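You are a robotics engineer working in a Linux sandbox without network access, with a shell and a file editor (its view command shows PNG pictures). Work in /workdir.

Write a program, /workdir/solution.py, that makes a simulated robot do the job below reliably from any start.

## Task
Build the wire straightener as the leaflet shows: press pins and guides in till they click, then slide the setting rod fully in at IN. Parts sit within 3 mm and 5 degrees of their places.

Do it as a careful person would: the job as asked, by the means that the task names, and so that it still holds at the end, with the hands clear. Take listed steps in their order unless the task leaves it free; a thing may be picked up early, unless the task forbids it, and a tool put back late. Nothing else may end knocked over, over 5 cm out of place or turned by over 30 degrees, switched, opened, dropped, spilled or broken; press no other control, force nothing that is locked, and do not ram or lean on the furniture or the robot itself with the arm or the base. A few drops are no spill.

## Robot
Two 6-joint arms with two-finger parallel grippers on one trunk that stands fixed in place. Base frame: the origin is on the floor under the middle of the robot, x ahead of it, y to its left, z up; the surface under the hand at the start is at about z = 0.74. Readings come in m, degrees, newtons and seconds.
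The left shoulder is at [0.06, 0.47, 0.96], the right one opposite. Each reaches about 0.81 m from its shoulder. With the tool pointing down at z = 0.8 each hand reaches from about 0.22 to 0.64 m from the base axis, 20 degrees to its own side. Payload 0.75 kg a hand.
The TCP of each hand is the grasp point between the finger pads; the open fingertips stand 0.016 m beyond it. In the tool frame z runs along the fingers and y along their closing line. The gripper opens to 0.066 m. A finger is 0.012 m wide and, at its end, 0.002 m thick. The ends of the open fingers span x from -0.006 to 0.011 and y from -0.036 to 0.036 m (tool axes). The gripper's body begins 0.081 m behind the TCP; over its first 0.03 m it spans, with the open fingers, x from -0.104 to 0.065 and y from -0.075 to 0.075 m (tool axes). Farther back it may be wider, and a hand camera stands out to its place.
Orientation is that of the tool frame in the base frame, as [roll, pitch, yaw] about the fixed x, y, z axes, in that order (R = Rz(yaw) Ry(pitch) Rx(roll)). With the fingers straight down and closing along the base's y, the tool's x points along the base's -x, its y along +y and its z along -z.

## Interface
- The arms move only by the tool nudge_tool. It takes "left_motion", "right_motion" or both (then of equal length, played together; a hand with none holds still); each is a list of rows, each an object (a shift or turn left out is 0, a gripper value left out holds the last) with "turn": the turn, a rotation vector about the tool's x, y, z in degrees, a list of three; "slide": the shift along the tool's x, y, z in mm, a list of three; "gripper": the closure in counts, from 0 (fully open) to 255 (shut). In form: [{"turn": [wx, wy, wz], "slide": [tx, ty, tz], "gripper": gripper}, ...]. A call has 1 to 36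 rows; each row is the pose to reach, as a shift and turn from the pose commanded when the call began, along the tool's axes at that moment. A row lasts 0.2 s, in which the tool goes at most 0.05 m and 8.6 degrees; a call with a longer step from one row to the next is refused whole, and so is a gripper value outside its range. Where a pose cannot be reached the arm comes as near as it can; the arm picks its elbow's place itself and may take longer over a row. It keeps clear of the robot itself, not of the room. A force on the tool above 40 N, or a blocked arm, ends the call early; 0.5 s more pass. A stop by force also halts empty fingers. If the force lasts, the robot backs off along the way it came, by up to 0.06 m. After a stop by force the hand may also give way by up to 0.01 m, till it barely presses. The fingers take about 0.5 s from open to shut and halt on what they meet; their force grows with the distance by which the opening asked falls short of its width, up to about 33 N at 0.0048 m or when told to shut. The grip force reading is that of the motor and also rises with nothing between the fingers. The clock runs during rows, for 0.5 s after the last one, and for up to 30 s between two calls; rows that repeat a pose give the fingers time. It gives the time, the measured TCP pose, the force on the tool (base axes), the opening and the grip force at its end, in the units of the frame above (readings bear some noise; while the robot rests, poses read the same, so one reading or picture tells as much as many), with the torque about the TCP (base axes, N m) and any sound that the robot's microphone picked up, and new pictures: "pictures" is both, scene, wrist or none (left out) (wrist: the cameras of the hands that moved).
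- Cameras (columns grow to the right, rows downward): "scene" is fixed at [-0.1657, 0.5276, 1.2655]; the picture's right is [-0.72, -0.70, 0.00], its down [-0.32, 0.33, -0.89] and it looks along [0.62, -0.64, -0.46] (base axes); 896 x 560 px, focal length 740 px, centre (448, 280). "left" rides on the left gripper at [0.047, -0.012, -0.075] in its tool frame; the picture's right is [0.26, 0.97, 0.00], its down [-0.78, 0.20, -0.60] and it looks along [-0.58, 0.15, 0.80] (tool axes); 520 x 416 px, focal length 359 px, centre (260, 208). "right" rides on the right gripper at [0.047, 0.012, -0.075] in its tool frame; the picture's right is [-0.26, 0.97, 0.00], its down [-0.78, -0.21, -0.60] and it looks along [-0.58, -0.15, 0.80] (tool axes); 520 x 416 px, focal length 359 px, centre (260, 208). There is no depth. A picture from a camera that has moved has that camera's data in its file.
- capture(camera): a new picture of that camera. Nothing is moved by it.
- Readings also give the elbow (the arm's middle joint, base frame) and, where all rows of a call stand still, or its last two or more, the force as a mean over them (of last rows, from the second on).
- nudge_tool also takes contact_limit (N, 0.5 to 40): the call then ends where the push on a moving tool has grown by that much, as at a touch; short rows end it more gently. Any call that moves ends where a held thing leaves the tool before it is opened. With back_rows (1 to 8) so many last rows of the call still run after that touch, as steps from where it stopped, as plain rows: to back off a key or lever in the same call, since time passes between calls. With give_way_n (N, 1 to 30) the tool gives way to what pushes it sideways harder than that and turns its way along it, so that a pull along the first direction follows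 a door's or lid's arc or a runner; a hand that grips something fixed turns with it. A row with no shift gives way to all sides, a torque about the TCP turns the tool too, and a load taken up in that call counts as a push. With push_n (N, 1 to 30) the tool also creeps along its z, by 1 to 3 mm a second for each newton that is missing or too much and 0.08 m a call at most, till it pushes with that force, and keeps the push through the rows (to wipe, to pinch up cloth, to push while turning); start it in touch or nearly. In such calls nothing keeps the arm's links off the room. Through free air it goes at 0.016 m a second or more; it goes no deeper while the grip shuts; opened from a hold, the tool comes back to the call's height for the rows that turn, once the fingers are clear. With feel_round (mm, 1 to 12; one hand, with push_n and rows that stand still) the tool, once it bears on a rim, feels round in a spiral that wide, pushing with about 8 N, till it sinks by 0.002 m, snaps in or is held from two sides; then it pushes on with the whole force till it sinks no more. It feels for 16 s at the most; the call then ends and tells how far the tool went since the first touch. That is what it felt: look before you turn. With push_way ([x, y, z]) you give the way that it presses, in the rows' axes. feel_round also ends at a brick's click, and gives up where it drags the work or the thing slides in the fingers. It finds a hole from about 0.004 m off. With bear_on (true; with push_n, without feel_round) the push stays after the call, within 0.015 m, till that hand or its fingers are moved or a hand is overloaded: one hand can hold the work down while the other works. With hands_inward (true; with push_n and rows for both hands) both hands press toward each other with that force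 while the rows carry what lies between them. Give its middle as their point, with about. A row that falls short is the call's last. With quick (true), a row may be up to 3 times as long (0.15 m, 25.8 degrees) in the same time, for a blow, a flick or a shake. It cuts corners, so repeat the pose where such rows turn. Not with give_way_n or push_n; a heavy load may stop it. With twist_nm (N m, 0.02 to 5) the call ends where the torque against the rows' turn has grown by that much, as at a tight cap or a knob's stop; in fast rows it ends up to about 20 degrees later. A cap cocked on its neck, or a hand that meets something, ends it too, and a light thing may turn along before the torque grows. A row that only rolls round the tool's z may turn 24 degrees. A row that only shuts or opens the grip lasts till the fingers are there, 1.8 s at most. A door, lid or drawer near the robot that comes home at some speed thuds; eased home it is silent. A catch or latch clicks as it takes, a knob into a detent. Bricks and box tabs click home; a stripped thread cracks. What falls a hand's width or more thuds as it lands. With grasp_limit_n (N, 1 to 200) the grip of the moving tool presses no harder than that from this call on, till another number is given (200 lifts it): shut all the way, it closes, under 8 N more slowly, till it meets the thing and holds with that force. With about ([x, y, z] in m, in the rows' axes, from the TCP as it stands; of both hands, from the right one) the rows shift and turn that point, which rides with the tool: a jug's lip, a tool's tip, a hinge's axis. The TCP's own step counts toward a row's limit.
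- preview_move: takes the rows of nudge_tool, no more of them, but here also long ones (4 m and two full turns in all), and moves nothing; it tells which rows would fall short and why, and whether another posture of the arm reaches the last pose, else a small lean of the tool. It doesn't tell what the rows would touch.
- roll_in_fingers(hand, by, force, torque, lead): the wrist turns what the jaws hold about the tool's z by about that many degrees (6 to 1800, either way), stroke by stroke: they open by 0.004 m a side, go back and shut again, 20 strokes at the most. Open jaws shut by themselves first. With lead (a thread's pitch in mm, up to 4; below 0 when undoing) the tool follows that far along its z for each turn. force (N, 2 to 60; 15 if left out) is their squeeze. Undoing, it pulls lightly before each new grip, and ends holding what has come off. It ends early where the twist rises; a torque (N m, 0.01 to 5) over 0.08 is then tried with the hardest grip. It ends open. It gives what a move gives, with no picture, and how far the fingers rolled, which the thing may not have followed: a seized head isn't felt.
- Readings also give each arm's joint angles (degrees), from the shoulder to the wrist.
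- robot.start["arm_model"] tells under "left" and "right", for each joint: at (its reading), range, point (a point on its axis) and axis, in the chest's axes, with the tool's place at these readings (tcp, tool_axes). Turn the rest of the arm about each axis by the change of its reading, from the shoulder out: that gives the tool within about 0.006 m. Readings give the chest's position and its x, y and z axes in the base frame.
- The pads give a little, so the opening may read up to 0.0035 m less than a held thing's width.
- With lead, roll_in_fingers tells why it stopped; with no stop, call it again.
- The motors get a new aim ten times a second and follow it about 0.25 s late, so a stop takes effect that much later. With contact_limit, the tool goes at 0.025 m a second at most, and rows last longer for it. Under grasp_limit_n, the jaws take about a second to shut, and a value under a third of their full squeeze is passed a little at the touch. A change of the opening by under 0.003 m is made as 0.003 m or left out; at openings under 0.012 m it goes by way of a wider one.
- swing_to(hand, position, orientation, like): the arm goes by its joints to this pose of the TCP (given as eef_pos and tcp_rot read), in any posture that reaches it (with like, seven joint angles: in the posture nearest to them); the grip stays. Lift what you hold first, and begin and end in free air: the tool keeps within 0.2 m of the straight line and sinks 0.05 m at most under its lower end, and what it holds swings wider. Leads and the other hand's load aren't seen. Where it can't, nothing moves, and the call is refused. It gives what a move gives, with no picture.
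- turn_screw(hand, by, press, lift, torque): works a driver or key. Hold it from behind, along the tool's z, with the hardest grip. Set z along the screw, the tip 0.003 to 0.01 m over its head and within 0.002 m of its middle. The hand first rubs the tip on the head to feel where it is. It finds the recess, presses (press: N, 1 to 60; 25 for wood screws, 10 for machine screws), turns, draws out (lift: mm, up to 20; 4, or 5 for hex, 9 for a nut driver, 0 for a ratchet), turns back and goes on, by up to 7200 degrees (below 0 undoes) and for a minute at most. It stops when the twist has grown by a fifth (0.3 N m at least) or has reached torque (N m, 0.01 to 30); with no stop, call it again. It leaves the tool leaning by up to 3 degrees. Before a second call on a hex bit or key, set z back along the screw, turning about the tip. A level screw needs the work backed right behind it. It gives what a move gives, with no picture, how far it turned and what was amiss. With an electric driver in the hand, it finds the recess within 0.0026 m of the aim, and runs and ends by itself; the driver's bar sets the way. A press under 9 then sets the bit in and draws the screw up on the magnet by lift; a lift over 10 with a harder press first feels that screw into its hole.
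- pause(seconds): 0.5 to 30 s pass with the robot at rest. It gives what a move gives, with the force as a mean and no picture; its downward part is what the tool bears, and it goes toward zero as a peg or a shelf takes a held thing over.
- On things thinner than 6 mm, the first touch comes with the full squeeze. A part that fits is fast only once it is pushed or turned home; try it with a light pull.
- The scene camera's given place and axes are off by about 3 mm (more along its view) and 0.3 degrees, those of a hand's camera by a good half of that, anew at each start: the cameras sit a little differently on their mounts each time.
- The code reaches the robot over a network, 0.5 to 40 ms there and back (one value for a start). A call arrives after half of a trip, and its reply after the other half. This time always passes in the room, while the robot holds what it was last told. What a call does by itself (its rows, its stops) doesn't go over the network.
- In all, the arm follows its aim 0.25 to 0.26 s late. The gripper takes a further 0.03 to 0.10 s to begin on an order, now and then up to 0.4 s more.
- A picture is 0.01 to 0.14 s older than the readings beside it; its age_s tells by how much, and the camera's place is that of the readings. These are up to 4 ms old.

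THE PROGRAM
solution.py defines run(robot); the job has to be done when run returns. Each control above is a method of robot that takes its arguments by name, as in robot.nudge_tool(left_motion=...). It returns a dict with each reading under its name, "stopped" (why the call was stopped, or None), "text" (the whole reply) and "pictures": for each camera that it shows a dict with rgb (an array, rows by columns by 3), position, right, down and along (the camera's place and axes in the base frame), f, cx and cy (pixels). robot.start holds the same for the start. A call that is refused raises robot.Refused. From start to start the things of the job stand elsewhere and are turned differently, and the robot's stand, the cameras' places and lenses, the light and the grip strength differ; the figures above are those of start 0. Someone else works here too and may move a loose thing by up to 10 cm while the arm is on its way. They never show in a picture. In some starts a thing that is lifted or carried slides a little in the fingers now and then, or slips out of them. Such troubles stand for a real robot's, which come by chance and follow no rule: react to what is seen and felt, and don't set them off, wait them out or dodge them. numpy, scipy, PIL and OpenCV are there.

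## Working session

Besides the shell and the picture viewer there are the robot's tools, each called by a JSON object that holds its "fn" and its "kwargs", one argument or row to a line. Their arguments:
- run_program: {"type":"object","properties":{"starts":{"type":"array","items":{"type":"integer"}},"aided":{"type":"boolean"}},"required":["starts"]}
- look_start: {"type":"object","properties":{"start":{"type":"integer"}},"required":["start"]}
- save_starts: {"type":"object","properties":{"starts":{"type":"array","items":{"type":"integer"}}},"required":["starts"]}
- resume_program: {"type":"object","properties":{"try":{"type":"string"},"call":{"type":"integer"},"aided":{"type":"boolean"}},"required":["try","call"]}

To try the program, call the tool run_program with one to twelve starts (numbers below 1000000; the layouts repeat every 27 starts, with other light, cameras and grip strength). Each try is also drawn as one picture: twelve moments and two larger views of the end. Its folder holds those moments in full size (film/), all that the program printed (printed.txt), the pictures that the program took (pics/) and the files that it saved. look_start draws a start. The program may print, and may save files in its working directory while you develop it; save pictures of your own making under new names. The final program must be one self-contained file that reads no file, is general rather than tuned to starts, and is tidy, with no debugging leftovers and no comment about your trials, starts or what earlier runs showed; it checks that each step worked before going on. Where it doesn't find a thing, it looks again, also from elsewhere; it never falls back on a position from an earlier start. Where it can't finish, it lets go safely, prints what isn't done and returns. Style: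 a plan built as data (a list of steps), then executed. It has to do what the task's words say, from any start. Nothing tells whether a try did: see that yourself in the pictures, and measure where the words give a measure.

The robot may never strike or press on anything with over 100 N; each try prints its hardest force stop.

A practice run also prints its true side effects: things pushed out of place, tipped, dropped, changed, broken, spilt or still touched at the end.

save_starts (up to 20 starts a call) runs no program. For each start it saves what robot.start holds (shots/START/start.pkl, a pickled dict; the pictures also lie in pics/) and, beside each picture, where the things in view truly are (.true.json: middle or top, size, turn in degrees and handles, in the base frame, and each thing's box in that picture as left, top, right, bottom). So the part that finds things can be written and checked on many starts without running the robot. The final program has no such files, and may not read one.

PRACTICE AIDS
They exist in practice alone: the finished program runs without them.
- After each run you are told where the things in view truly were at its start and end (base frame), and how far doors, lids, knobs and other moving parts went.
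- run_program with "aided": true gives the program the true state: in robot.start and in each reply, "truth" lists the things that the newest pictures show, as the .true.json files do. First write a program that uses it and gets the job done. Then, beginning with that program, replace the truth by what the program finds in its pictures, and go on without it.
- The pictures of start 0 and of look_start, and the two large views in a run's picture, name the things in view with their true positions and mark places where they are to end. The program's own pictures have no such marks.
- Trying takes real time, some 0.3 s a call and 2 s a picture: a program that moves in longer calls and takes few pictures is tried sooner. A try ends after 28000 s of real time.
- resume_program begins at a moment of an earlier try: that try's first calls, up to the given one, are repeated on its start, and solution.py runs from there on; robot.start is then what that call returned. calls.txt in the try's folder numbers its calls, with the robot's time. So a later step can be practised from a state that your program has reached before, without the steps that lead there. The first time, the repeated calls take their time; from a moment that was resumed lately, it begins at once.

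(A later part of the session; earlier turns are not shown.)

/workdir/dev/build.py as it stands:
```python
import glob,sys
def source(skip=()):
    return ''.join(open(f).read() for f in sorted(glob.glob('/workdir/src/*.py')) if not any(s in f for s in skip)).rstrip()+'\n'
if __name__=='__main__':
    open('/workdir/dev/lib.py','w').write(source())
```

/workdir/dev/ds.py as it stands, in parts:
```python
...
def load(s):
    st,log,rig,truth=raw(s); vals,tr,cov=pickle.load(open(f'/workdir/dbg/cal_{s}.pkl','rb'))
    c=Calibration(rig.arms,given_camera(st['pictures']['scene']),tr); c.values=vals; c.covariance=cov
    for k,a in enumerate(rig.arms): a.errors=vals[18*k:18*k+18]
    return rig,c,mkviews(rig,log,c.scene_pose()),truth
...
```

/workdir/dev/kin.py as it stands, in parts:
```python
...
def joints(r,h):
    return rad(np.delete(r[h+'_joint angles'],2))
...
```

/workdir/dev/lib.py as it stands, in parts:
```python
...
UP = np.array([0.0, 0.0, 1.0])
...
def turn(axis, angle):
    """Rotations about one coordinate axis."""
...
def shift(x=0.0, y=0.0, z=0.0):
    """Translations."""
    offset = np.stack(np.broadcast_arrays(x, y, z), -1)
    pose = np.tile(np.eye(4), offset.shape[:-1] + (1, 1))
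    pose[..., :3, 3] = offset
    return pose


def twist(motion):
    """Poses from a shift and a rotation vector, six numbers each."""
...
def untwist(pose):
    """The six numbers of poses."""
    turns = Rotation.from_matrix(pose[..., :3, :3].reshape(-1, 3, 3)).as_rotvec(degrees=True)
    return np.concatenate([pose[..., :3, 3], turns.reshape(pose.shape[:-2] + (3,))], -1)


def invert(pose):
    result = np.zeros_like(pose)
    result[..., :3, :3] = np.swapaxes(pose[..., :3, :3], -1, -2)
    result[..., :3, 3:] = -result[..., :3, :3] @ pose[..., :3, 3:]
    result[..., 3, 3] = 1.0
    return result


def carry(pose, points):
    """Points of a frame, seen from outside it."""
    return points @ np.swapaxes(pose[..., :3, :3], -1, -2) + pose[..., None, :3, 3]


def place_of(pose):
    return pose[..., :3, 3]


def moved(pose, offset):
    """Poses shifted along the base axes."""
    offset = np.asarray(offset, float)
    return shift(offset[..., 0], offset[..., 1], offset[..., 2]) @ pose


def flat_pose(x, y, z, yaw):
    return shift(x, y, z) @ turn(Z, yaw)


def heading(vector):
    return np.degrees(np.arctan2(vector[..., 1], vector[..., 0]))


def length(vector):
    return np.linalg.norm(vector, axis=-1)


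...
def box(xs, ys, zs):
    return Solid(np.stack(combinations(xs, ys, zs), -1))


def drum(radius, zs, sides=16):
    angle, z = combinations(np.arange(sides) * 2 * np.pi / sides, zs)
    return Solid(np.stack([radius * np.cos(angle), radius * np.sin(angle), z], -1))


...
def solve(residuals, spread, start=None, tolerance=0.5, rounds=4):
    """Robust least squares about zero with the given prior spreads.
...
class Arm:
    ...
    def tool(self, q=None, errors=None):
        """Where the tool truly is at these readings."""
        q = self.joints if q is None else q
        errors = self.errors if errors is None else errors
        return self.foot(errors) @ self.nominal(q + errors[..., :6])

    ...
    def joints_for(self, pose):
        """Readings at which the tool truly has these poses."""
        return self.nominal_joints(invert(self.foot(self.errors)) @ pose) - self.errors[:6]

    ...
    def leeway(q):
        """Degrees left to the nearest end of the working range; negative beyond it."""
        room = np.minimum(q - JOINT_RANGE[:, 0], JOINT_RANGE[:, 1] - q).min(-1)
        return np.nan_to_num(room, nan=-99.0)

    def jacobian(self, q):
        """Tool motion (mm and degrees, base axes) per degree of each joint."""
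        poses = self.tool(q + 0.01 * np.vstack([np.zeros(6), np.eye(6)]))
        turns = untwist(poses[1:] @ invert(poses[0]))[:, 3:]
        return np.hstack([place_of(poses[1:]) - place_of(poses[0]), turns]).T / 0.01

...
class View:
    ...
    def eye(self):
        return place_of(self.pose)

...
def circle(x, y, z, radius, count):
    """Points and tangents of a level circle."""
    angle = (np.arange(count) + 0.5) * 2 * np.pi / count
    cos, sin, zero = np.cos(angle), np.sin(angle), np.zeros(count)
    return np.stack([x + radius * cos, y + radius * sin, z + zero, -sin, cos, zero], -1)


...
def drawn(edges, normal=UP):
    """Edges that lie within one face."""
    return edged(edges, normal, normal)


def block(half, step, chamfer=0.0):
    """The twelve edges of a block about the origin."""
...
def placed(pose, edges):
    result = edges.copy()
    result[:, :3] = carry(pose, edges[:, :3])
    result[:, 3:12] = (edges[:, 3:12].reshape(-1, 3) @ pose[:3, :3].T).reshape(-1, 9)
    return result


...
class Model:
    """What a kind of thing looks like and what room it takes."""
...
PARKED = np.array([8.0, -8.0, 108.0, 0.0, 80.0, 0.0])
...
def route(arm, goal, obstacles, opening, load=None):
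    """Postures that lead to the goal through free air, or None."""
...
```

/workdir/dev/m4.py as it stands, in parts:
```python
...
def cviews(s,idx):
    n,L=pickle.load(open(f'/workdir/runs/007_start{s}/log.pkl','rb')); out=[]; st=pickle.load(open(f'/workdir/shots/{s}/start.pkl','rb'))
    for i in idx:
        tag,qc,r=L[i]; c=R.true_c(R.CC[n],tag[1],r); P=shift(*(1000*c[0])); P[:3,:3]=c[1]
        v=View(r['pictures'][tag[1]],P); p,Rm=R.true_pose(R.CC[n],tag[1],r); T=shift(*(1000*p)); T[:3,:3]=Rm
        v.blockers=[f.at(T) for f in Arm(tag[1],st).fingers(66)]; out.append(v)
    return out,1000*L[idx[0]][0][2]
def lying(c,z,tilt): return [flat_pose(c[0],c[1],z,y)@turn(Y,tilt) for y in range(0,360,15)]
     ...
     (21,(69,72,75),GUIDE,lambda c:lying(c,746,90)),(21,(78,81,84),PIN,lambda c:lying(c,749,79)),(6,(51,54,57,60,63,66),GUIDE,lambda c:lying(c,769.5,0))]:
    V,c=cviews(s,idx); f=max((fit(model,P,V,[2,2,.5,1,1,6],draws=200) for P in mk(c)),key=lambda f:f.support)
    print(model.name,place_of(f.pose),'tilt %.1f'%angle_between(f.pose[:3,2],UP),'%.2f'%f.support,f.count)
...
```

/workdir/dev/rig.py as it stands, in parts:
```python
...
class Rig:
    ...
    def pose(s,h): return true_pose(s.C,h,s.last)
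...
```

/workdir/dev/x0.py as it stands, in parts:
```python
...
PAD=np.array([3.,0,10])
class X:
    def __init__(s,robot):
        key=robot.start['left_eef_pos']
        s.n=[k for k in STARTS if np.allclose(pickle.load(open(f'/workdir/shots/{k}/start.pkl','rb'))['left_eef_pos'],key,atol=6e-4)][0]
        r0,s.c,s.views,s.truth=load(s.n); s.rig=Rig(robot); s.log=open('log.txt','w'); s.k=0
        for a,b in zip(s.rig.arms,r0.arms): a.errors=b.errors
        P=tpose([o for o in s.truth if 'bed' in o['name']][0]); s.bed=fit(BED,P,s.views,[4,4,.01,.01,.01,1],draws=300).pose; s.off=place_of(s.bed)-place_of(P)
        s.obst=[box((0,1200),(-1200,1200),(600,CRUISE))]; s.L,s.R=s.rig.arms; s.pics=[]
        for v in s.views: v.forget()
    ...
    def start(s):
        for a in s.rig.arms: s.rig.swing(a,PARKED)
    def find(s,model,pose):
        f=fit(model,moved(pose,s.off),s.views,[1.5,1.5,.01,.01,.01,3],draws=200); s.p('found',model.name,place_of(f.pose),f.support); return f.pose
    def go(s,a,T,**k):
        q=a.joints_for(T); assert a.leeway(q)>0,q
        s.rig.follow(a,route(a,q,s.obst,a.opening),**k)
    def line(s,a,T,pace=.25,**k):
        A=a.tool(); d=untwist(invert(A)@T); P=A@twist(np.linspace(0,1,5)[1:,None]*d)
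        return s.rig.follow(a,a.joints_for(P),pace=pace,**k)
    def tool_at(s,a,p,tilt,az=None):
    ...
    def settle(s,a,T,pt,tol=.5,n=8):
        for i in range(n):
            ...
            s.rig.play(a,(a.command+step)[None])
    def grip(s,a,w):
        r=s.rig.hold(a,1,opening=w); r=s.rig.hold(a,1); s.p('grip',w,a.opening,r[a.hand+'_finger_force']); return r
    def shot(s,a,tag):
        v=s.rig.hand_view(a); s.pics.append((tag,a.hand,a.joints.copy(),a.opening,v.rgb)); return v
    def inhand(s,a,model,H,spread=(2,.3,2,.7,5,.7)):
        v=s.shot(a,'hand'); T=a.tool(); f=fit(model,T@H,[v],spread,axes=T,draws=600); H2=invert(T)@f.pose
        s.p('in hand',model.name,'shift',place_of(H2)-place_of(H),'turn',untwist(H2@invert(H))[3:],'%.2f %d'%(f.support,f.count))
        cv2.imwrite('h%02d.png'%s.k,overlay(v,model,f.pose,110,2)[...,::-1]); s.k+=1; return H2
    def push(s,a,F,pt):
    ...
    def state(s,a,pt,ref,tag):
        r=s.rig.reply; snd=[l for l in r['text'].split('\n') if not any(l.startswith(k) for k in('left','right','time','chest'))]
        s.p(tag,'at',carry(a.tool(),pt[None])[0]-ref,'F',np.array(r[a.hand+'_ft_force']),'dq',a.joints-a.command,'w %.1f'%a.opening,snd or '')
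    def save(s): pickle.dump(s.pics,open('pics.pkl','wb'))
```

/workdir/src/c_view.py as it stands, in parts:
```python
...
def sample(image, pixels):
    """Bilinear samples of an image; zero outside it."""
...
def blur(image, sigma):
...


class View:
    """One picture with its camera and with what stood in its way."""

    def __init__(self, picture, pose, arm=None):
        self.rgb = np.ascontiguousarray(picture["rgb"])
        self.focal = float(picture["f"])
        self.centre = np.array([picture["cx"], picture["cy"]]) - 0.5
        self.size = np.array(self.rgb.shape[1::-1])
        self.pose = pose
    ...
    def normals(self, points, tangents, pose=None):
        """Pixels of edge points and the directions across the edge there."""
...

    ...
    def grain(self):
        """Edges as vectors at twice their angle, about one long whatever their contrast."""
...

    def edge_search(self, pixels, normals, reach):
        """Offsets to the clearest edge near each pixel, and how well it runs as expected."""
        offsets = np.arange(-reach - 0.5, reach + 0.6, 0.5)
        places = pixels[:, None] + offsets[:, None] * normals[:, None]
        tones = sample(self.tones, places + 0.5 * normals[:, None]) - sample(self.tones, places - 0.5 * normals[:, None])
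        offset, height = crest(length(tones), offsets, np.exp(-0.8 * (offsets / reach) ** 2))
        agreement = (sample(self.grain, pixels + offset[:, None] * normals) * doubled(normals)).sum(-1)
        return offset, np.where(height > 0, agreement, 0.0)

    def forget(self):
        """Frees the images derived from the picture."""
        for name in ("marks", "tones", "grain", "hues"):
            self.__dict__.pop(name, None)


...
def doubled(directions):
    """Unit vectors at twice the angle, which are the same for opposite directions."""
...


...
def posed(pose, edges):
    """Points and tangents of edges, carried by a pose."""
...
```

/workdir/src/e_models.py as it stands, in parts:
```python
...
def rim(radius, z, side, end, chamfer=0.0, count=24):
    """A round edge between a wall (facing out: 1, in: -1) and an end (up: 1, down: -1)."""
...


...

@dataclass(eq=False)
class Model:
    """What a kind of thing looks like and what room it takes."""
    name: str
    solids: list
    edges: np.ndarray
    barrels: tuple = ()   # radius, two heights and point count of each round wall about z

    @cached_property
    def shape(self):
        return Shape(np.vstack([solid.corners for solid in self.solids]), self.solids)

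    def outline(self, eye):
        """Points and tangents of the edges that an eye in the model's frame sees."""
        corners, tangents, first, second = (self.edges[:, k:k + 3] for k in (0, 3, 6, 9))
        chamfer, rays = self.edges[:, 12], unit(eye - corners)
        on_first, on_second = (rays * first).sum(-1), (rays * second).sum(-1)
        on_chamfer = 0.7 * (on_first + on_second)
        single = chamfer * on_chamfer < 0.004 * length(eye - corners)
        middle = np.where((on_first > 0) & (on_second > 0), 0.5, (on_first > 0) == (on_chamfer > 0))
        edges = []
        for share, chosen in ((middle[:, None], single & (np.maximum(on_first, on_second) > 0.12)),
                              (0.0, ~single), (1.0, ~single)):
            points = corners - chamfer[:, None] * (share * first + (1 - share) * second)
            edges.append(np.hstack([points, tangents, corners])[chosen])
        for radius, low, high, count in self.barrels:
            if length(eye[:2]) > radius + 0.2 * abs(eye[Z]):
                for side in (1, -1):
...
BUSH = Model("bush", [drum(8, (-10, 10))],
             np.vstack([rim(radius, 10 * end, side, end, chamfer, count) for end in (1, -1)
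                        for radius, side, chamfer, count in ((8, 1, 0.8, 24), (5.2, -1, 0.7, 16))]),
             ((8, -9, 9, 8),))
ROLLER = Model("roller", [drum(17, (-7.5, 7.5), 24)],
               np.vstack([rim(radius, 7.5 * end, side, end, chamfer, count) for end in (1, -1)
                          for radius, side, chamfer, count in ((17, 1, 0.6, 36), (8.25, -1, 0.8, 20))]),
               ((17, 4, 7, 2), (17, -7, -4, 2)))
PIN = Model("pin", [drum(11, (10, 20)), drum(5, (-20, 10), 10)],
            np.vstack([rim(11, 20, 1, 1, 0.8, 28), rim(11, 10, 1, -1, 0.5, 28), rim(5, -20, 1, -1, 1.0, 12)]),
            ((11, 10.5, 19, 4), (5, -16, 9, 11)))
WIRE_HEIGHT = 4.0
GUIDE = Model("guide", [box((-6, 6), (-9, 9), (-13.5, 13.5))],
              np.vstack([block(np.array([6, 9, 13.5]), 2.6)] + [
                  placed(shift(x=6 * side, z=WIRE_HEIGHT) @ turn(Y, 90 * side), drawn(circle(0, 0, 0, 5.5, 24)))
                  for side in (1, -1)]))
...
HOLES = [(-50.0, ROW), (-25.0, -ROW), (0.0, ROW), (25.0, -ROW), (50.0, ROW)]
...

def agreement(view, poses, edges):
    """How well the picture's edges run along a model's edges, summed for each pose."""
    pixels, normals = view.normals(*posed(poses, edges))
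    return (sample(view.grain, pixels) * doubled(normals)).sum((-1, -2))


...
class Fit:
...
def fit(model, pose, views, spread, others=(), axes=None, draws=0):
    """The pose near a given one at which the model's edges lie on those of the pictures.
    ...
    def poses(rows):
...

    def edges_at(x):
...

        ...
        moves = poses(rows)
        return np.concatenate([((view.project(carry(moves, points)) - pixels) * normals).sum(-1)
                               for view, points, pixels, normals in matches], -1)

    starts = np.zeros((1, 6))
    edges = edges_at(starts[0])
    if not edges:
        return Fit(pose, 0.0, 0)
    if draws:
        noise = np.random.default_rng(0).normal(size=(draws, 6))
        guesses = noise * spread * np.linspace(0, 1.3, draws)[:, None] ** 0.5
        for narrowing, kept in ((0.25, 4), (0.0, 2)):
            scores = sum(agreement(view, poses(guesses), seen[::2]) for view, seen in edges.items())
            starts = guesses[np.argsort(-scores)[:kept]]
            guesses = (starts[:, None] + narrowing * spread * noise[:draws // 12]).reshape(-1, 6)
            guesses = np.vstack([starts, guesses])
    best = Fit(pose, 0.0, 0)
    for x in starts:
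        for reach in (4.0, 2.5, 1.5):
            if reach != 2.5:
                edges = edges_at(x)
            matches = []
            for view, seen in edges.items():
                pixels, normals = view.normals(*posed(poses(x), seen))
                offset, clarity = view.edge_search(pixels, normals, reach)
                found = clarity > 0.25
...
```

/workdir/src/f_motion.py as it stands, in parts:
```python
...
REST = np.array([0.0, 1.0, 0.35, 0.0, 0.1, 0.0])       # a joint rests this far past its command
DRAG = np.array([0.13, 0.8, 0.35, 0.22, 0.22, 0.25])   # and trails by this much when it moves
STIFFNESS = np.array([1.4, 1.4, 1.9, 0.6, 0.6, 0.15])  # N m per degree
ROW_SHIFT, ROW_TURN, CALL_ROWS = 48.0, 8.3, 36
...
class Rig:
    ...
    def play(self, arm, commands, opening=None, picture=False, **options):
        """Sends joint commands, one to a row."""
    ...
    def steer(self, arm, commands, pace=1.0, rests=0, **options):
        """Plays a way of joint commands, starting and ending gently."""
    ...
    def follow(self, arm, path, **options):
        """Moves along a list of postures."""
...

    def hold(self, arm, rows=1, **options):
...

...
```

View /workdir/dbg/a.png

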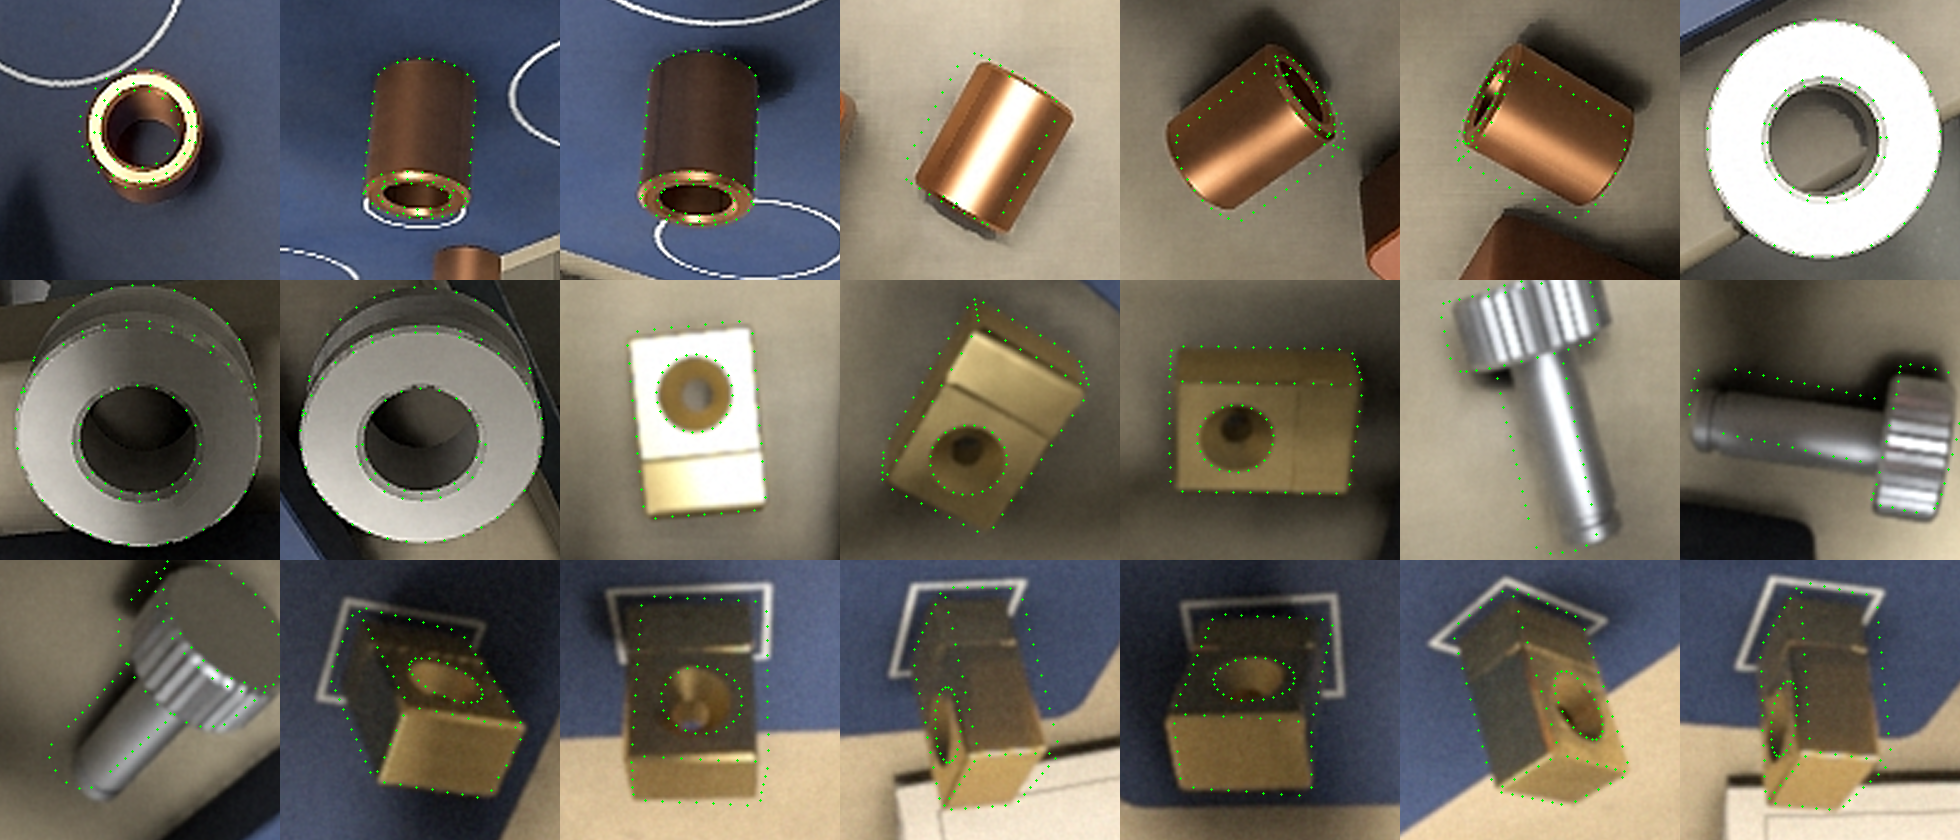

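```bash
cd /workdir; python3 - <<'E'
s=open('src/c_view.py').read()
a=s.index('    @cached_property\n    def grain'); b=s.index('    def edge_search')
s=s[:a]+'''    @cached_property
    def grains(self):
        """The picture's edges at full, half and quarter size."""
        half = cv2.pyrDown(self.tones)
        return [grain(blur(self.tones, 0.6)), grain(half), grain(cv2.pyrDown(half))]

    def agreement(self, pixels, normals, slack=0.0):
        """How well the picture's edges run across these normals, within `slack` pixels or so."""
        level = int(slack > 2.0) + int(slack > 4.0)
        return (sample(self.grains[level], pixels / 2 ** level) * doubled(normals)).sum(-1)

'''+s[b:]
s=s.replace('''        agreement = (sample(self.grain, pixels + offset[:, None] * normals) * doubled(normals)).sum(-1)
        return offset, np.where(height > 0, agreement, 0.0)''','''        return offset, (height > 0) * self.agreement(pixels + offset[:, None] * normals, normals)''')
s=s.replace('''class View:''','''def grain(tones):
    """Edges as vectors at twice their angle, about one long whatever their contrast."""
    logs = cv2.log(tones + 20.0)
    across, down = (cv2.Sobel(logs, -1, *order, scale=0.125) for order in ((1, 0), (0, 1)))
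    xx, yy, xy = (cv2.transform(a * b, np.ones((1, 3))) for a, b in
                  ((across, across), (down, down), (across, down)))
    scale = 0.5 * (xx + yy) + 0.5 * cv2.dilate(xx + yy, np.ones((3, 3), np.uint8)) + 0.03 ** 2
    return cv2.merge([(xx - yy) / scale, 2 * xy / scale])


class View:''').replace('"grain", "hues"','"grains", "hues"')
open('src/c_view.py','w').write(s)
s=open('src/e_models.py').read()
a=s.index('def agreement(view'); b=s.index('@dataclass\nclass Fit')
s=s[:a]+'''def agreement(view, poses, edges, slack):
    """How well the picture's edges run within `slack` mm of a model's, summed for each pose."""
    scale = view.focal / length(view.eye - place_of(poses[0]))
    return view.agreement(*view.normals(*posed(poses, edges)), slack * scale).sum(-1)


'''+s[b:]
a=s.index('    if draws:\n'); b=s.index('    best = Fit(pose, 0.0, 0)')
s=s[:a]+'''    if draws:
        noise = np.random.default_rng(0).normal(size=(draws, 6))
        noise[0] = 0.0
        for narrowing, kept in ((1.0, 6), (0.35, 4), (0.12, 2)):
            guesses = (starts[:, None] + narrowing * spread * noise[:draws // len(starts)]).reshape(-1, 6)
            scores = sum(agreement(view, poses(guesses), seen[::1 + len(seen) // 50], 0.5 * narrowing * spread[:3].max())
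                         for view, seen in edges.items())
            starts = guesses[np.argsort(-scores)[:kept]]
            edges = edges_at(starts[0]) or edges
'''+s[b:]
open('src/e_models.py','w').write(s)
E
python3 dev/build.py; cd dev; export OMP_NUM_THREADS=1 OPENBLAS_NUM_THREADS=1; sed -i 's/\[2,2,.5,1,1,6\],draws=200/[4,4,.5,1,1,6],draws=400/' m4.py; python3 m4.py
```

```text
bush [472.01 213.91 765.74] tilt 1.1 0.70 216
   depth 0.51 side 0.13 turn 0.9 sup 0.51
   depth 0.56 side 0.11 turn 0.9 sup 0.77
   depth 0.35 side 0.10 turn 0.5 sup 0.81
bush [442.93 104.52 747.6 ] tilt 89.7 0.76 188
   depth 0.06 side 0.15 turn 0.2 sup 0.86
   depth 0.26 side 0.15 turn 1.4 sup 0.78
   depth -0.08 side 0.08 turn 1.2 sup 0.72
roller [356.73 299.09 746.72] tilt 0.1 0.86 261
   depth 0.21 side 0.12 turn 0.2 sup 0.94
   depth -0.05 side 0.11 turn 0.3 sup 0.83
   depth -0.15 side 0.08 turn 0.4 sup 0.88
guide [ 486.06 -278.81  745.31] tilt 89.5 0.62 226
   depth 3.69 side 0.24 turn 0.4 sup 0.77
   depth 2.05 side 0.07 turn 2.5 sup 0.78
   depth 2.74 side 0.18 turn 1.3 sup 0.82
pin [ 306.19 -279.13  748.45] tilt 79.0 0.70 203
   depth 0.96 side 0.20 turn 0.5 sup 0.65
   depth -0.44 side 0.06 turn 0.2 sup 0.81
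   depth 0.20 side 0.00 turn 0.0 sup 0.69
guide [ 609.46 -159.1   768.69] tilt 0.7 0.57 510
   depth 1.26 side 0.16 turn 2.1 sup 0.73
   depth 0.45 side 0.14 turn 0.2 sup 0.68
   depth 0.59 side 0.35 turn 0.4 sup 0.63
   depth 0.27 side 0.70 turn 2.1 sup 0.63
   depth -0.21 side 0.21 turn 2.5 sup 0.69
   depth -0.29 side 0.16 turn 1.8 sup 0.60
```

View /workdir/dbg/a.png

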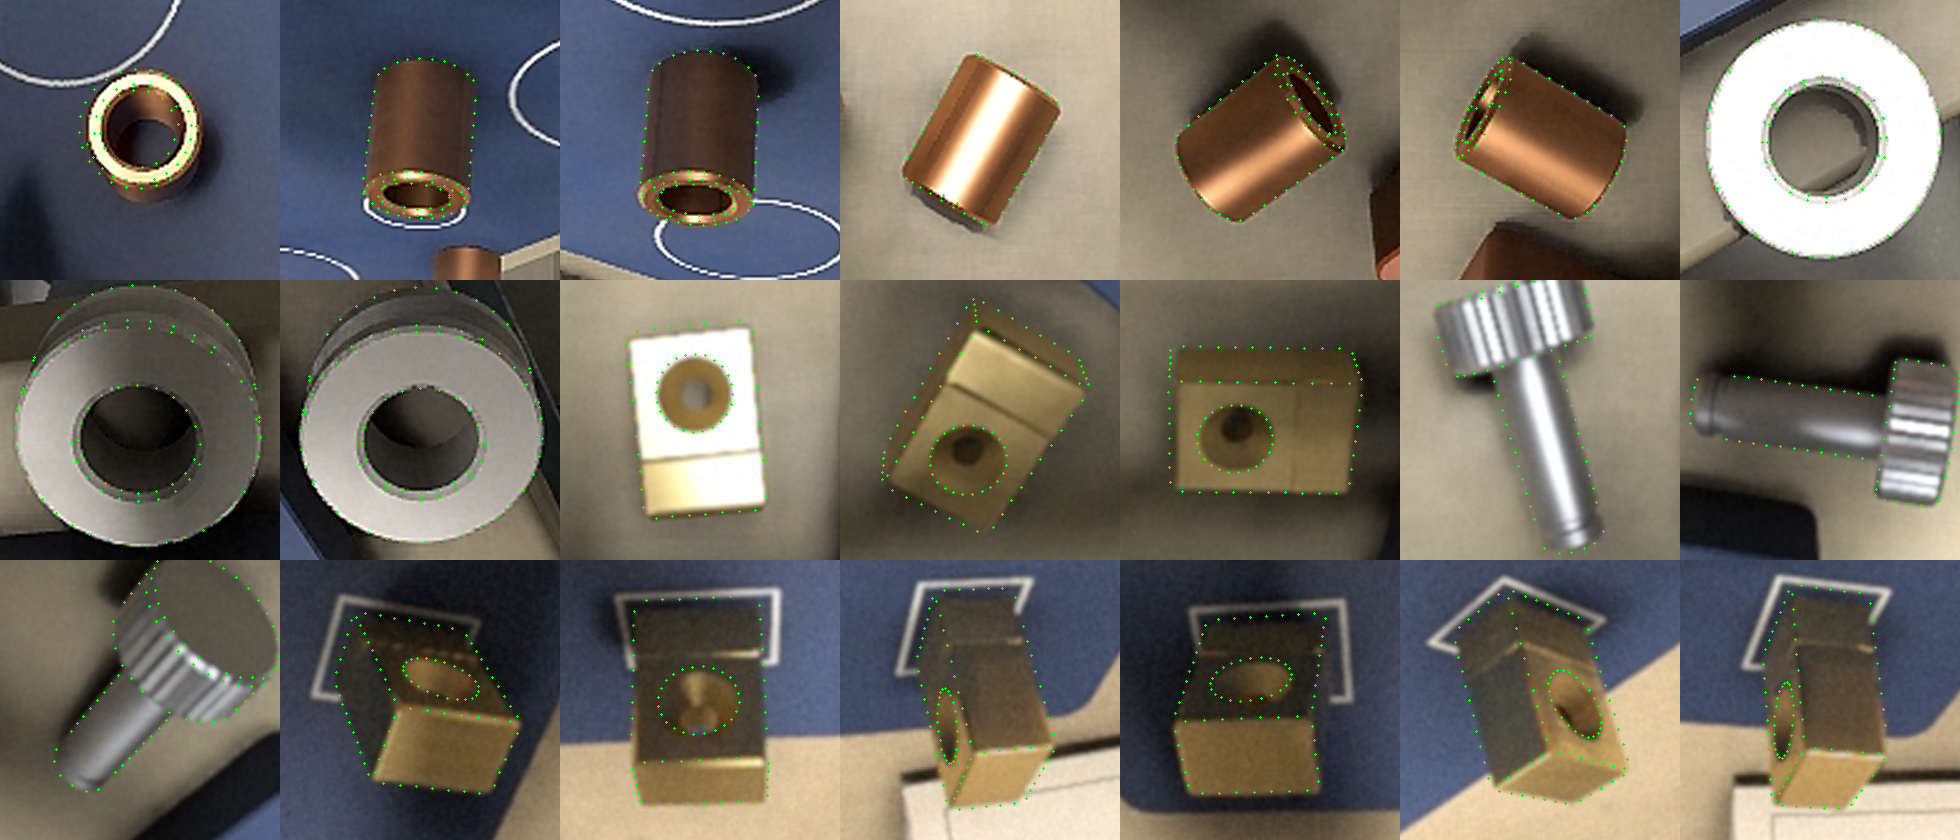

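```bash
cd /workdir/dev; export OMP_NUM_THREADS=1 OPENBLAS_NUM_THREADS=1; cat > m5.py <<'E'
from m4 import *
def guide(hx,hy,hz,r,w,c,cf):
    e=block(np.array([hx,hy,hz]),2.6,c); e[e[:,2]<-hz+.01,12]=cf
    return Model('g',[box((-hx,hx),(-hy,hy),(-hz,hz))],np.vstack([e]+[placed(shift(x=hx*s,z=w)@turn(Y,90*s),drawn(circle(0,0,0,r,24))) for s in(1,-1)]))
def bush(R,h,r,c1,c2): return Model('b',[drum(R,(-h,h))],np.vstack([rim(ra,h*e,s,e,c,n) for e in(1,-1) for ra,s,c,n in((R,1,c1,24),(r,-1,c2,16))]),((R,-9,9,8),))
def roller(R,h,r,c1,c2): return Model('b',[drum(R,(-h,h),24)],np.vstack([rim(ra,h*e,s,e,c,n) for e in(1,-1) for ra,s,c,n in((R,1,c1,36),(r,-1,c2,20))]),((R,4,7,2),(R,-7,-4,2)))
def pin(R,r,u,b,c1,c2,c3): return Model('p',[drum(R,(u,20)),drum(r,(-b,u),10)],np.vstack([rim(R,20,1,1,c1,28),rim(R,u,1,-1,c2,28),rim(r,-b,1,-1,c3,12)]),((R,10.5,19,4),(r,-16,9,11)))
sets={guide:([6,9,13.5,5.5,4,.2,.8],[(21,(69,72,75),lambda c:lying(c,746,90)),(6,(69,72,75),lambda c:lying(c,762,90)),(6,(51,54,57,60,63,66),lambda c:lying(c,769.5,0))]),
 bush:([8,10,5.2,.8,.7],[(21,(25,28),lambda c:[shift(*c)]),(21,(31,34,37),lambda c:lying(c,748,90)),(6,(31,34,37),lambda c:lying(c,748,90))]),
 roller:([17,7.5,8.25,.6,.8],[(21,(40,43,46),lambda c:[shift(*c)]),(6,(22,25,28),lambda c:[shift(*c)])]),
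 pin:([11,5,10,20,.8,.5,1],[(21,(78,81,84),lambda c:lying(c,749,79)),(21,(87,90,93),lambda c:lying(c,749,79)),(21,(96,99,102),lambda c:[shift(c[0],c[1],764)]),(6,(78,81,84),lambda c:lying(c,749,79))])}
for mk,(p,D) in sets.items():
    p=np.array(p,float); S=[]
    for s,idx,ps in D:
        V,c=cviews(s,idx); f=max((fit(mk(*p),P,V,[4,4,.5,1,1,6],draws=400) for P in ps(c)),key=lambda f:f.support); S.append([V,f.pose]); print(mk.__name__,'%.2f'%f.support,place_of(f.pose))
    def score(p):
        m=mk(*p); return np.mean([fit(m,P,V,[1,1,1,2,2,2]).support for V,P in S])
    for step in(.3,.2,.15):
        for k in range(len(p)):
            xs=np.array([-2,-1,0,1,2])*step; ys=[score(np.maximum(p+np.eye(len(p))[k]*x,0)) for x in xs]; a,b,_=np.polyfit(xs,ys,2)
            p[k]=max(0,p[k]+(np.clip(-b/2/a,-2*step,2*step) if a<0 else xs[np.argmax(ys)]))
        print(p,'%.3f'%score(p))
E
time python3 m5.py
```

```text
guide 0.71 [ 486.07 -278.58  745.15]
guide 0.65 [ 559.91 -244.75  761.84]
guide 0.59 [ 609.47 -159.22  768.83]
[ 5.67  8.91 13.08  5.27  4.5   0.    0.79] 0.705
[ 6.03  8.66 13.09  5.32  4.47  0.    0.79] 0.744
[ 6.02  8.7  13.08  5.32  4.47  0.    0.83] 0.745
bush 0.77 [471.89 213.94 765.83]
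bush 0.76 [442.93 104.52 747.6 ]
bush 0.72 [546.27 327.46 747.57]
[ 7.93 10.01  5.06  0.73  0.7 ] 0.750
[7.9  9.95 4.91 0.61 0.4 ] 0.766
[7.91 9.79 4.65 0.39 0.34] 0.809
roller 0.86 [356.73 299.09 746.72]
roller 0.73 [507.49 177.76 763.34]
[17.02  7.54  8.16  0.34  0.69] 0.777
[16.95  7.14  8.01  0.    0.29] 0.853
[16.99  6.89  7.93  0.    0.23] 0.866
pin 0.70 [ 306.19 -279.13  748.45]
pin 0.70 [404.94 -81.27 748.57]
pin 0.56 [ 329.99 -155.61  763.75]
pin 0.58 [ 341.14 -143.22  748.31]
[10.84  4.99 10.12 19.4   0.51  0.48  0.78] 0.647
[10.73  4.99 10.02 19.8   0.46  0.48  1.18] 0.654
[10.68  4.99  9.96 19.78  0.38  0.49  1.11] 0.655
real	0m47.599s
user	0m47.210s
sys	0m0.364s
```

```bash
cd /workdir; python3 - <<'E'
s=open('src/e_models.py').read()
s=s.replace("((8, 1, 0.8, 24), (5.2, -1, 0.7, 16))","((8, 1, 0.75, 24), (5.15, -1, 0.7, 16))")
s=s.replace("((17, 1, 0.6, 36), (8.25, -1, 0.8, 20))","((17, 1, 0.45, 36), (8.2, -1, 0.75, 20))")
s=s.replace("rim(11, 20, 1, 1, 0.8, 28), rim(11, 10, 1, -1, 0.5, 28)","rim(10.8, 20, 1, 1, 0.6, 28), rim(10.8, 10, 1, -1, 0.5, 28)").replace("((11, 10.5, 19, 4)","((10.8, 10.5, 19, 4)")
s=s.replace("WIRE_HEIGHT = 4.0","WIRE_HEIGHT = 4.4").replace("box((-6, 6), (-9, 9), (-13.5, 13.5))","box((-6, 6), (-8.8, 8.8), (-13.2, 13.2))").replace("[6, 9, 13.5]","[6, 8.8, 13.2]").replace("circle(0, 0, 0, 5.5, 24)","circle(0, 0, 0, 5.3, 24)")
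open('src/e_models.py','w').write(s)
s=open('src/f_motion.py').read()
s=s.replace("[1.4, 1.4, 1.9, 0.6, 0.6, 0.15]","[0.75, 4.6, 4.0, 0.175, 0.65, 0.18]")
open('src/f_motion.py','w').write(s)
s=open('dev/x0.py').read()
s=s.replace("    def grip(s,a,w):",'''    def aim(s,a,T,pt,tol=.45,n=9):
        for i in range(n):
            now=a.tool(); J=a.jacobian(a.joints); r=carry(now,pt[None])[0]-place_of(now); V=J[:3]+np.cross(np.radians(J[3:].T),r).T
            e=carry(T,pt[None])[0]-carry(now,pt[None])[0]; L=(V-np.outer(V[:,1],V[2]/V[2,1]))[:2]; el=(e-V[:,1]*e[2]/V[2,1])[:2]
            ang=length(untwist(T@invert(now))[3:]); s.p('  settle',el,'%.1f ang %.1f'%(e[2],ang))
            if length(el)<tol and -5<e[2]<-1.2: break
            if length(el)>2.5 or ang>1.5 or not -5<e[2]<-1.2:
                q=a.joints_for(T); q[1]-=-3/V[2,1]; dq=q-a.joints
            else:
                pair=min(((3,4),(0,4),(2,3),(0,2)),key=lambda p:length(np.linalg.solve(L[:,p],el)*np.array([3,0,3,1,1])[list(p)])+.2*(p!=(3,4)))
                dq=np.zeros(6); dq[list(pair)]=np.linalg.solve(L[:,pair],el)
            off=a.joints-a.command-REST; edge=-DRAG*np.sign(dq)
            step=np.where(off*edge>0,dq,dq+off-.7*edge); step[abs(dq)*np.maximum(length(V.T),1)<.25]=0
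            s.rig.play(a,(a.command+step)[None])
        return -1/V[2,1]
    def grip(s,a,w):''')
s=s.replace("s.p(tag,'at'","s.R_.append((tag,a.hand,a.command.copy(),a.joints.copy(),np.r_[r[a.hand+'_ft_force'],r[a.hand+'_ft_torque']])); s.p(tag,'at'").replace("s.pics=[]","s.pics=[]; s.R_=[]").replace("pickle.dump(s.pics,open('pics.pkl','wb'))","pickle.dump(s.pics,open('pics.pkl','wb')); pickle.dump(s.R_,open('st.pkl','wb'))")
s=s.replace("(2,.3,2,.7,5,.7)","(1,.6,1,.7,3,.7)")
open('dev/x0.py','w').write(s)
E
python3 dev/build.py
cat > solution.py <<'E'
import sys; sys.path.insert(0,'/workdir/dev')
from x0 import *
def best(x,a,p,tilt,azs=None):
    azs=[heading(p-a.shoulder)+d for d in (0,10,-10,20,-20,30,-30,45,-45)] if azs is None else azs
    for az in azs:
        T=x.tool_at(a,p,tilt,az)
        if (a.leeway(a.joints_for(np.array([T,moved(T,[0,0,50])])))>3).all(): return T
    x.p('no pose',p,tilt)
def put(x,a,model,P,h,bottom,entry,hole,width,depth,tilt=38,square=False,off=(0,0)):
    P=x.find(model,P); tgt=carry(x.bed,np.array([[*hole,entry]]))[0]
    T=best(x,a,place_of(P)+h*UP,tilt,[heading(P[:3,0])+k for k in(0,180)] if square else None); x.rig.hold(a,1,opening=width+14)
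    x.go(a,moved(T,[0,0,45]),rests=1); x.shot(a,'pre'); x.line(a,T); x.settle(a,T,PAD,1.0)
    x.grip(a,0); H=invert(a.tool())@P; H[1,3]=0; x.line(a,moved(T,[0,0,60]),rests=1); x.inhand(a,model,H)
    pt=carry(H,np.array([[0,0,bottom]]))[0]
    G=best(x,a,tgt+(h-bottom)*UP,tilt,[heading(x.bed[:3,0])+k for k in(0,180)] if square else None); ax=(G@H)[:3,2]; G=twist(np.r_[0,0,0,np.degrees(np.cross(ax,UP))])@G; G=moved(G,tgt-carry(G,pt[None])[0]+[*off,0])
    x.go(a,moved(G,[0,0,35])); x.line(a,moved(G,[0,0,12]),rests=1); x.inhand(a,model,H)
    x.line(a,moved(G,[0,0,3])); k=x.aim(a,G,pt); x.state(a,pt,tgt,'aimed')
    c=a.command.copy(); c[1]=a.joints[1]-REST[1]+DRAG[1]; z=(carry(a.tool(),pt[None])[0]-tgt)[2]
    for d in (0,2,4):
        x.rig.steer(a,c+np.eye(6)[1]*k*(z+d),pace=.05); x.state(a,pt,tgt,'sh%d'%d)
    x.line(a,moved(a.tool(),[0,0,-depth-(carry(a.tool(),pt[None])[0]-tgt)[2]-1]),pace=.06); x.state(a,pt,tgt,'down'); c=a.command.copy()
    x.rig.steer(a,c+x.push(a,-3*UP,pt),pace=.2); x.state(a,pt,tgt,'push3')
    return pt,tgt
def away(x,a,w):
    x.rig.steer(a,a.joints-REST); x.grip(a,w); x.line(a,moved(a.tool(),[0,0,40]),rests=1); x.shot(a,'after')
def press(x,a,top,tilt,az=None):
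    x.grip(a,0); tip=np.array([7.,0,16]); T=best(x,a,top,tilt,az); T=moved(T,top-carry(T,tip[None])[0])
    x.line(a,moved(T,[0,0,25])); x.line(a,moved(T,[0,0,4])); x.line(a,moved(T,[0,0,-8]),pace=.06); x.state(a,tip,top,'touch'); c=a.joints-REST+DRAG*np.sign(a.joints-a.joints_for(moved(T,[0,0,20])))
    for F in (3,6,10,14,18,22,26,30):
        x.rig.steer(a,c+x.push(a,-F*UP,tip),pace=.2); x.state(a,tip,top,'press%d'%F)
    x.rig.steer(a,a.joints-REST,pace=.3); x.line(a,moved(a.tool(),[0,0,30]),rests=1); x.shot(a,'pressed')
def run(robot):
    x=X(robot); x.start(); a=x.L; hole=HOLES[4]
    try:
        put(x,a,BUSH,shift(574,282,766),5,-10,0,hole,16,4); away(x,a,24)
        put(x,a,ROLLER,shift(473,116,747.5),3.5,-7.5,16,hole,34,16); away(x,a,42)
        x.rig.follow(a,route(a,PARKED,x.obst,66)); a=x.R
        pt,tgt=put(x,a,PIN,shift(517,-140,764),18,-20,16,hole,22,22); away(x,a,30)
        press(x,a,tgt+12*UP,38)
        pt,tgt=put(x,a,GUIDE,flat_pose(530,-205,769.2,10),8,-13.2,0,(79,0),18,8,square=True); away(x,a,26)
        press(x,a,tgt+19*UP,38)
        x.grip(a,66); x.shot(a,'end')
    finally: x.save()
E
cd dev; python3 -c "
from x0 import *
r,c,V,t=load(10)
print([o for o in t if 'guide' in o['name']])
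for y in range(-80,100,30):
  f=fit(GUIDE,flat_pose(530,-205,769.2,y),V,[4,4,.01,.01,.01,10],draws=400); print(y,place_of(f.pose),heading(f.pose[:3,0]),f.support)"
```

```text
[{'name': 'brass wire guide', 'centre': [0.53, -0.205, 0.769], 'size': [0.012, 0.018, 0.027], 'yaw': -80.0, 'tilt': 0, 'foot_top_z': [0.756, 0.783]}, {'name': 'brass wire guide', 'centre': [0.634, -0.157, 0.746], 'size': [0.012, 0.018, 0.027], 'yaw': 48.0, 'tilt': 90, 'foot_top_z': [0.74, 0.752]}]
-80 [ 532.76 -202.75  769.2 ] -80.08238334114334 0.685671806059726
-50 [ 532.76 -202.76  769.2 ] -79.96935536832675 0.6844345439113048
-20 [ 529.53 -205.47  769.2 ] 5.478638411119118 0.34525849631555194
10 [ 529.6  -205.43  769.2 ] 6.267409467768873 0.3407327068084363
40 [ 529.87 -205.28  769.2 ] 9.487437196665347 0.3418296641164069
70 [ 532.76 -202.76  769.2 ] 99.59875185657852 0.6935314653178513
```

```bash
cd /workdir; sed -i 's/flat_pose(530,-205,769.2,10)/flat_pose(530,-205,769.2,-80)/' solution.py; cat > dev/lg.sh <<'E'
#!/bin/bash
cut -c1-${2:-170} $1 | awk '/settle/{n++; last=$0; next} {if(n) print n" x"last; n=0; print}'
E
chmod +x dev/lg.sh
```

```text
(no output)
```

{"fn": "run_program", "kwargs": {
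  "starts": [10],
  "aided": true
}}

```text
start 10: the program ran to its end; ended at 177 s after 156 calls; force stops 0; side effects: none; picture: runs/010_start10/film.png
truly, at the start (base frame, m): orange straightener bed middle [0.587, 0.048, 0.751], turned -117.0 degrees; long bronze bush middle [0.472, 0.06, 0.75], turned -101.0 degrees; white grooved roller middle [0.343, 0.195, 0.763], turned 93.0 degrees; long bronze bush middle [0.555, 0.332, 0.75], turned -96.0 degrees; white grooved roller middle [0.319, 0.02, 0.747], turned 97.0 degrees; long bronze bush middle [0.506, 0.283, 0.766], turned 16.0 degrees; white grooved roller middle [0.635, 0.323, 0.747], turned -114.0 degrees; long bronze bush middle [0.574, 0.282, 0.766], turned 96.0 degrees; white grooved roller middle [0.312, 0.096, 0.747], turned 4.0 degrees; long bronze bush middle [0.617, 0.242, 0.766], turned -159.0 degrees; white grooved roller middle [0.473, 0.116, 0.747], turned -11.0 degrees; red-handled setting rod middle [0.391, 0.041, 0.77], turned -180.0 degrees; steel axle pin middle [0.329, -0.064, 0.749], turned 86.0 degrees; steel axle pin middle [0.408, -0.229, 0.764], turned -176.0 degrees; steel axle pin middle [0.464, -0.029, 0.749], turned -158.0 degrees; steel axle pin middle [0.469, -0.217, 0.764], turned -64.0 degrees
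truly, at the end (base frame, m): orange straightener bed middle [0.587, 0.047, 0.751], turned -117.0 degrees; white grooved roller middle [0.343, 0.195, 0.763], turned 93.0 degrees; long bronze bush middle [0.555, 0.332, 0.75], turned -96.0 degrees; long bronze bush middle [0.506, 0.283, 0.766], turned 16.0 degrees; white grooved roller middle [0.635, 0.323, 0.747], turned -114.0 degrees; long bronze bush middle [0.577, -0.002, 0.768], turned 56.0 degrees; long bronze bush middle [0.617, 0.242, 0.766], turned -159.0 degrees; white grooved roller middle [0.653, -0.045, 0.747], turned 151.0 degrees; red-handled setting rod middle [0.391, 0.041, 0.77], turned -180.0 degrees; steel axle pin middle [0.329, -0.064, 0.749], turned 86.0 degrees; steel axle pin middle [0.408, -0.229, 0.764], turned -176.0 degrees; steel axle pin middle [0.464, -0.029, 0.749], turned -158.0 degrees; steel axle pin middle [0.469, -0.217, 0.764], turned -64.0 degrees; steel axle pin middle [0.602, -0.047, 0.749], turned 31.0 degrees; brass wire guide middle [0.551, -0.023, 0.765], turned -117.0 degrees; brass wire guide middle [0.634, -0.157, 0.746], turned 48.0 degrees
```

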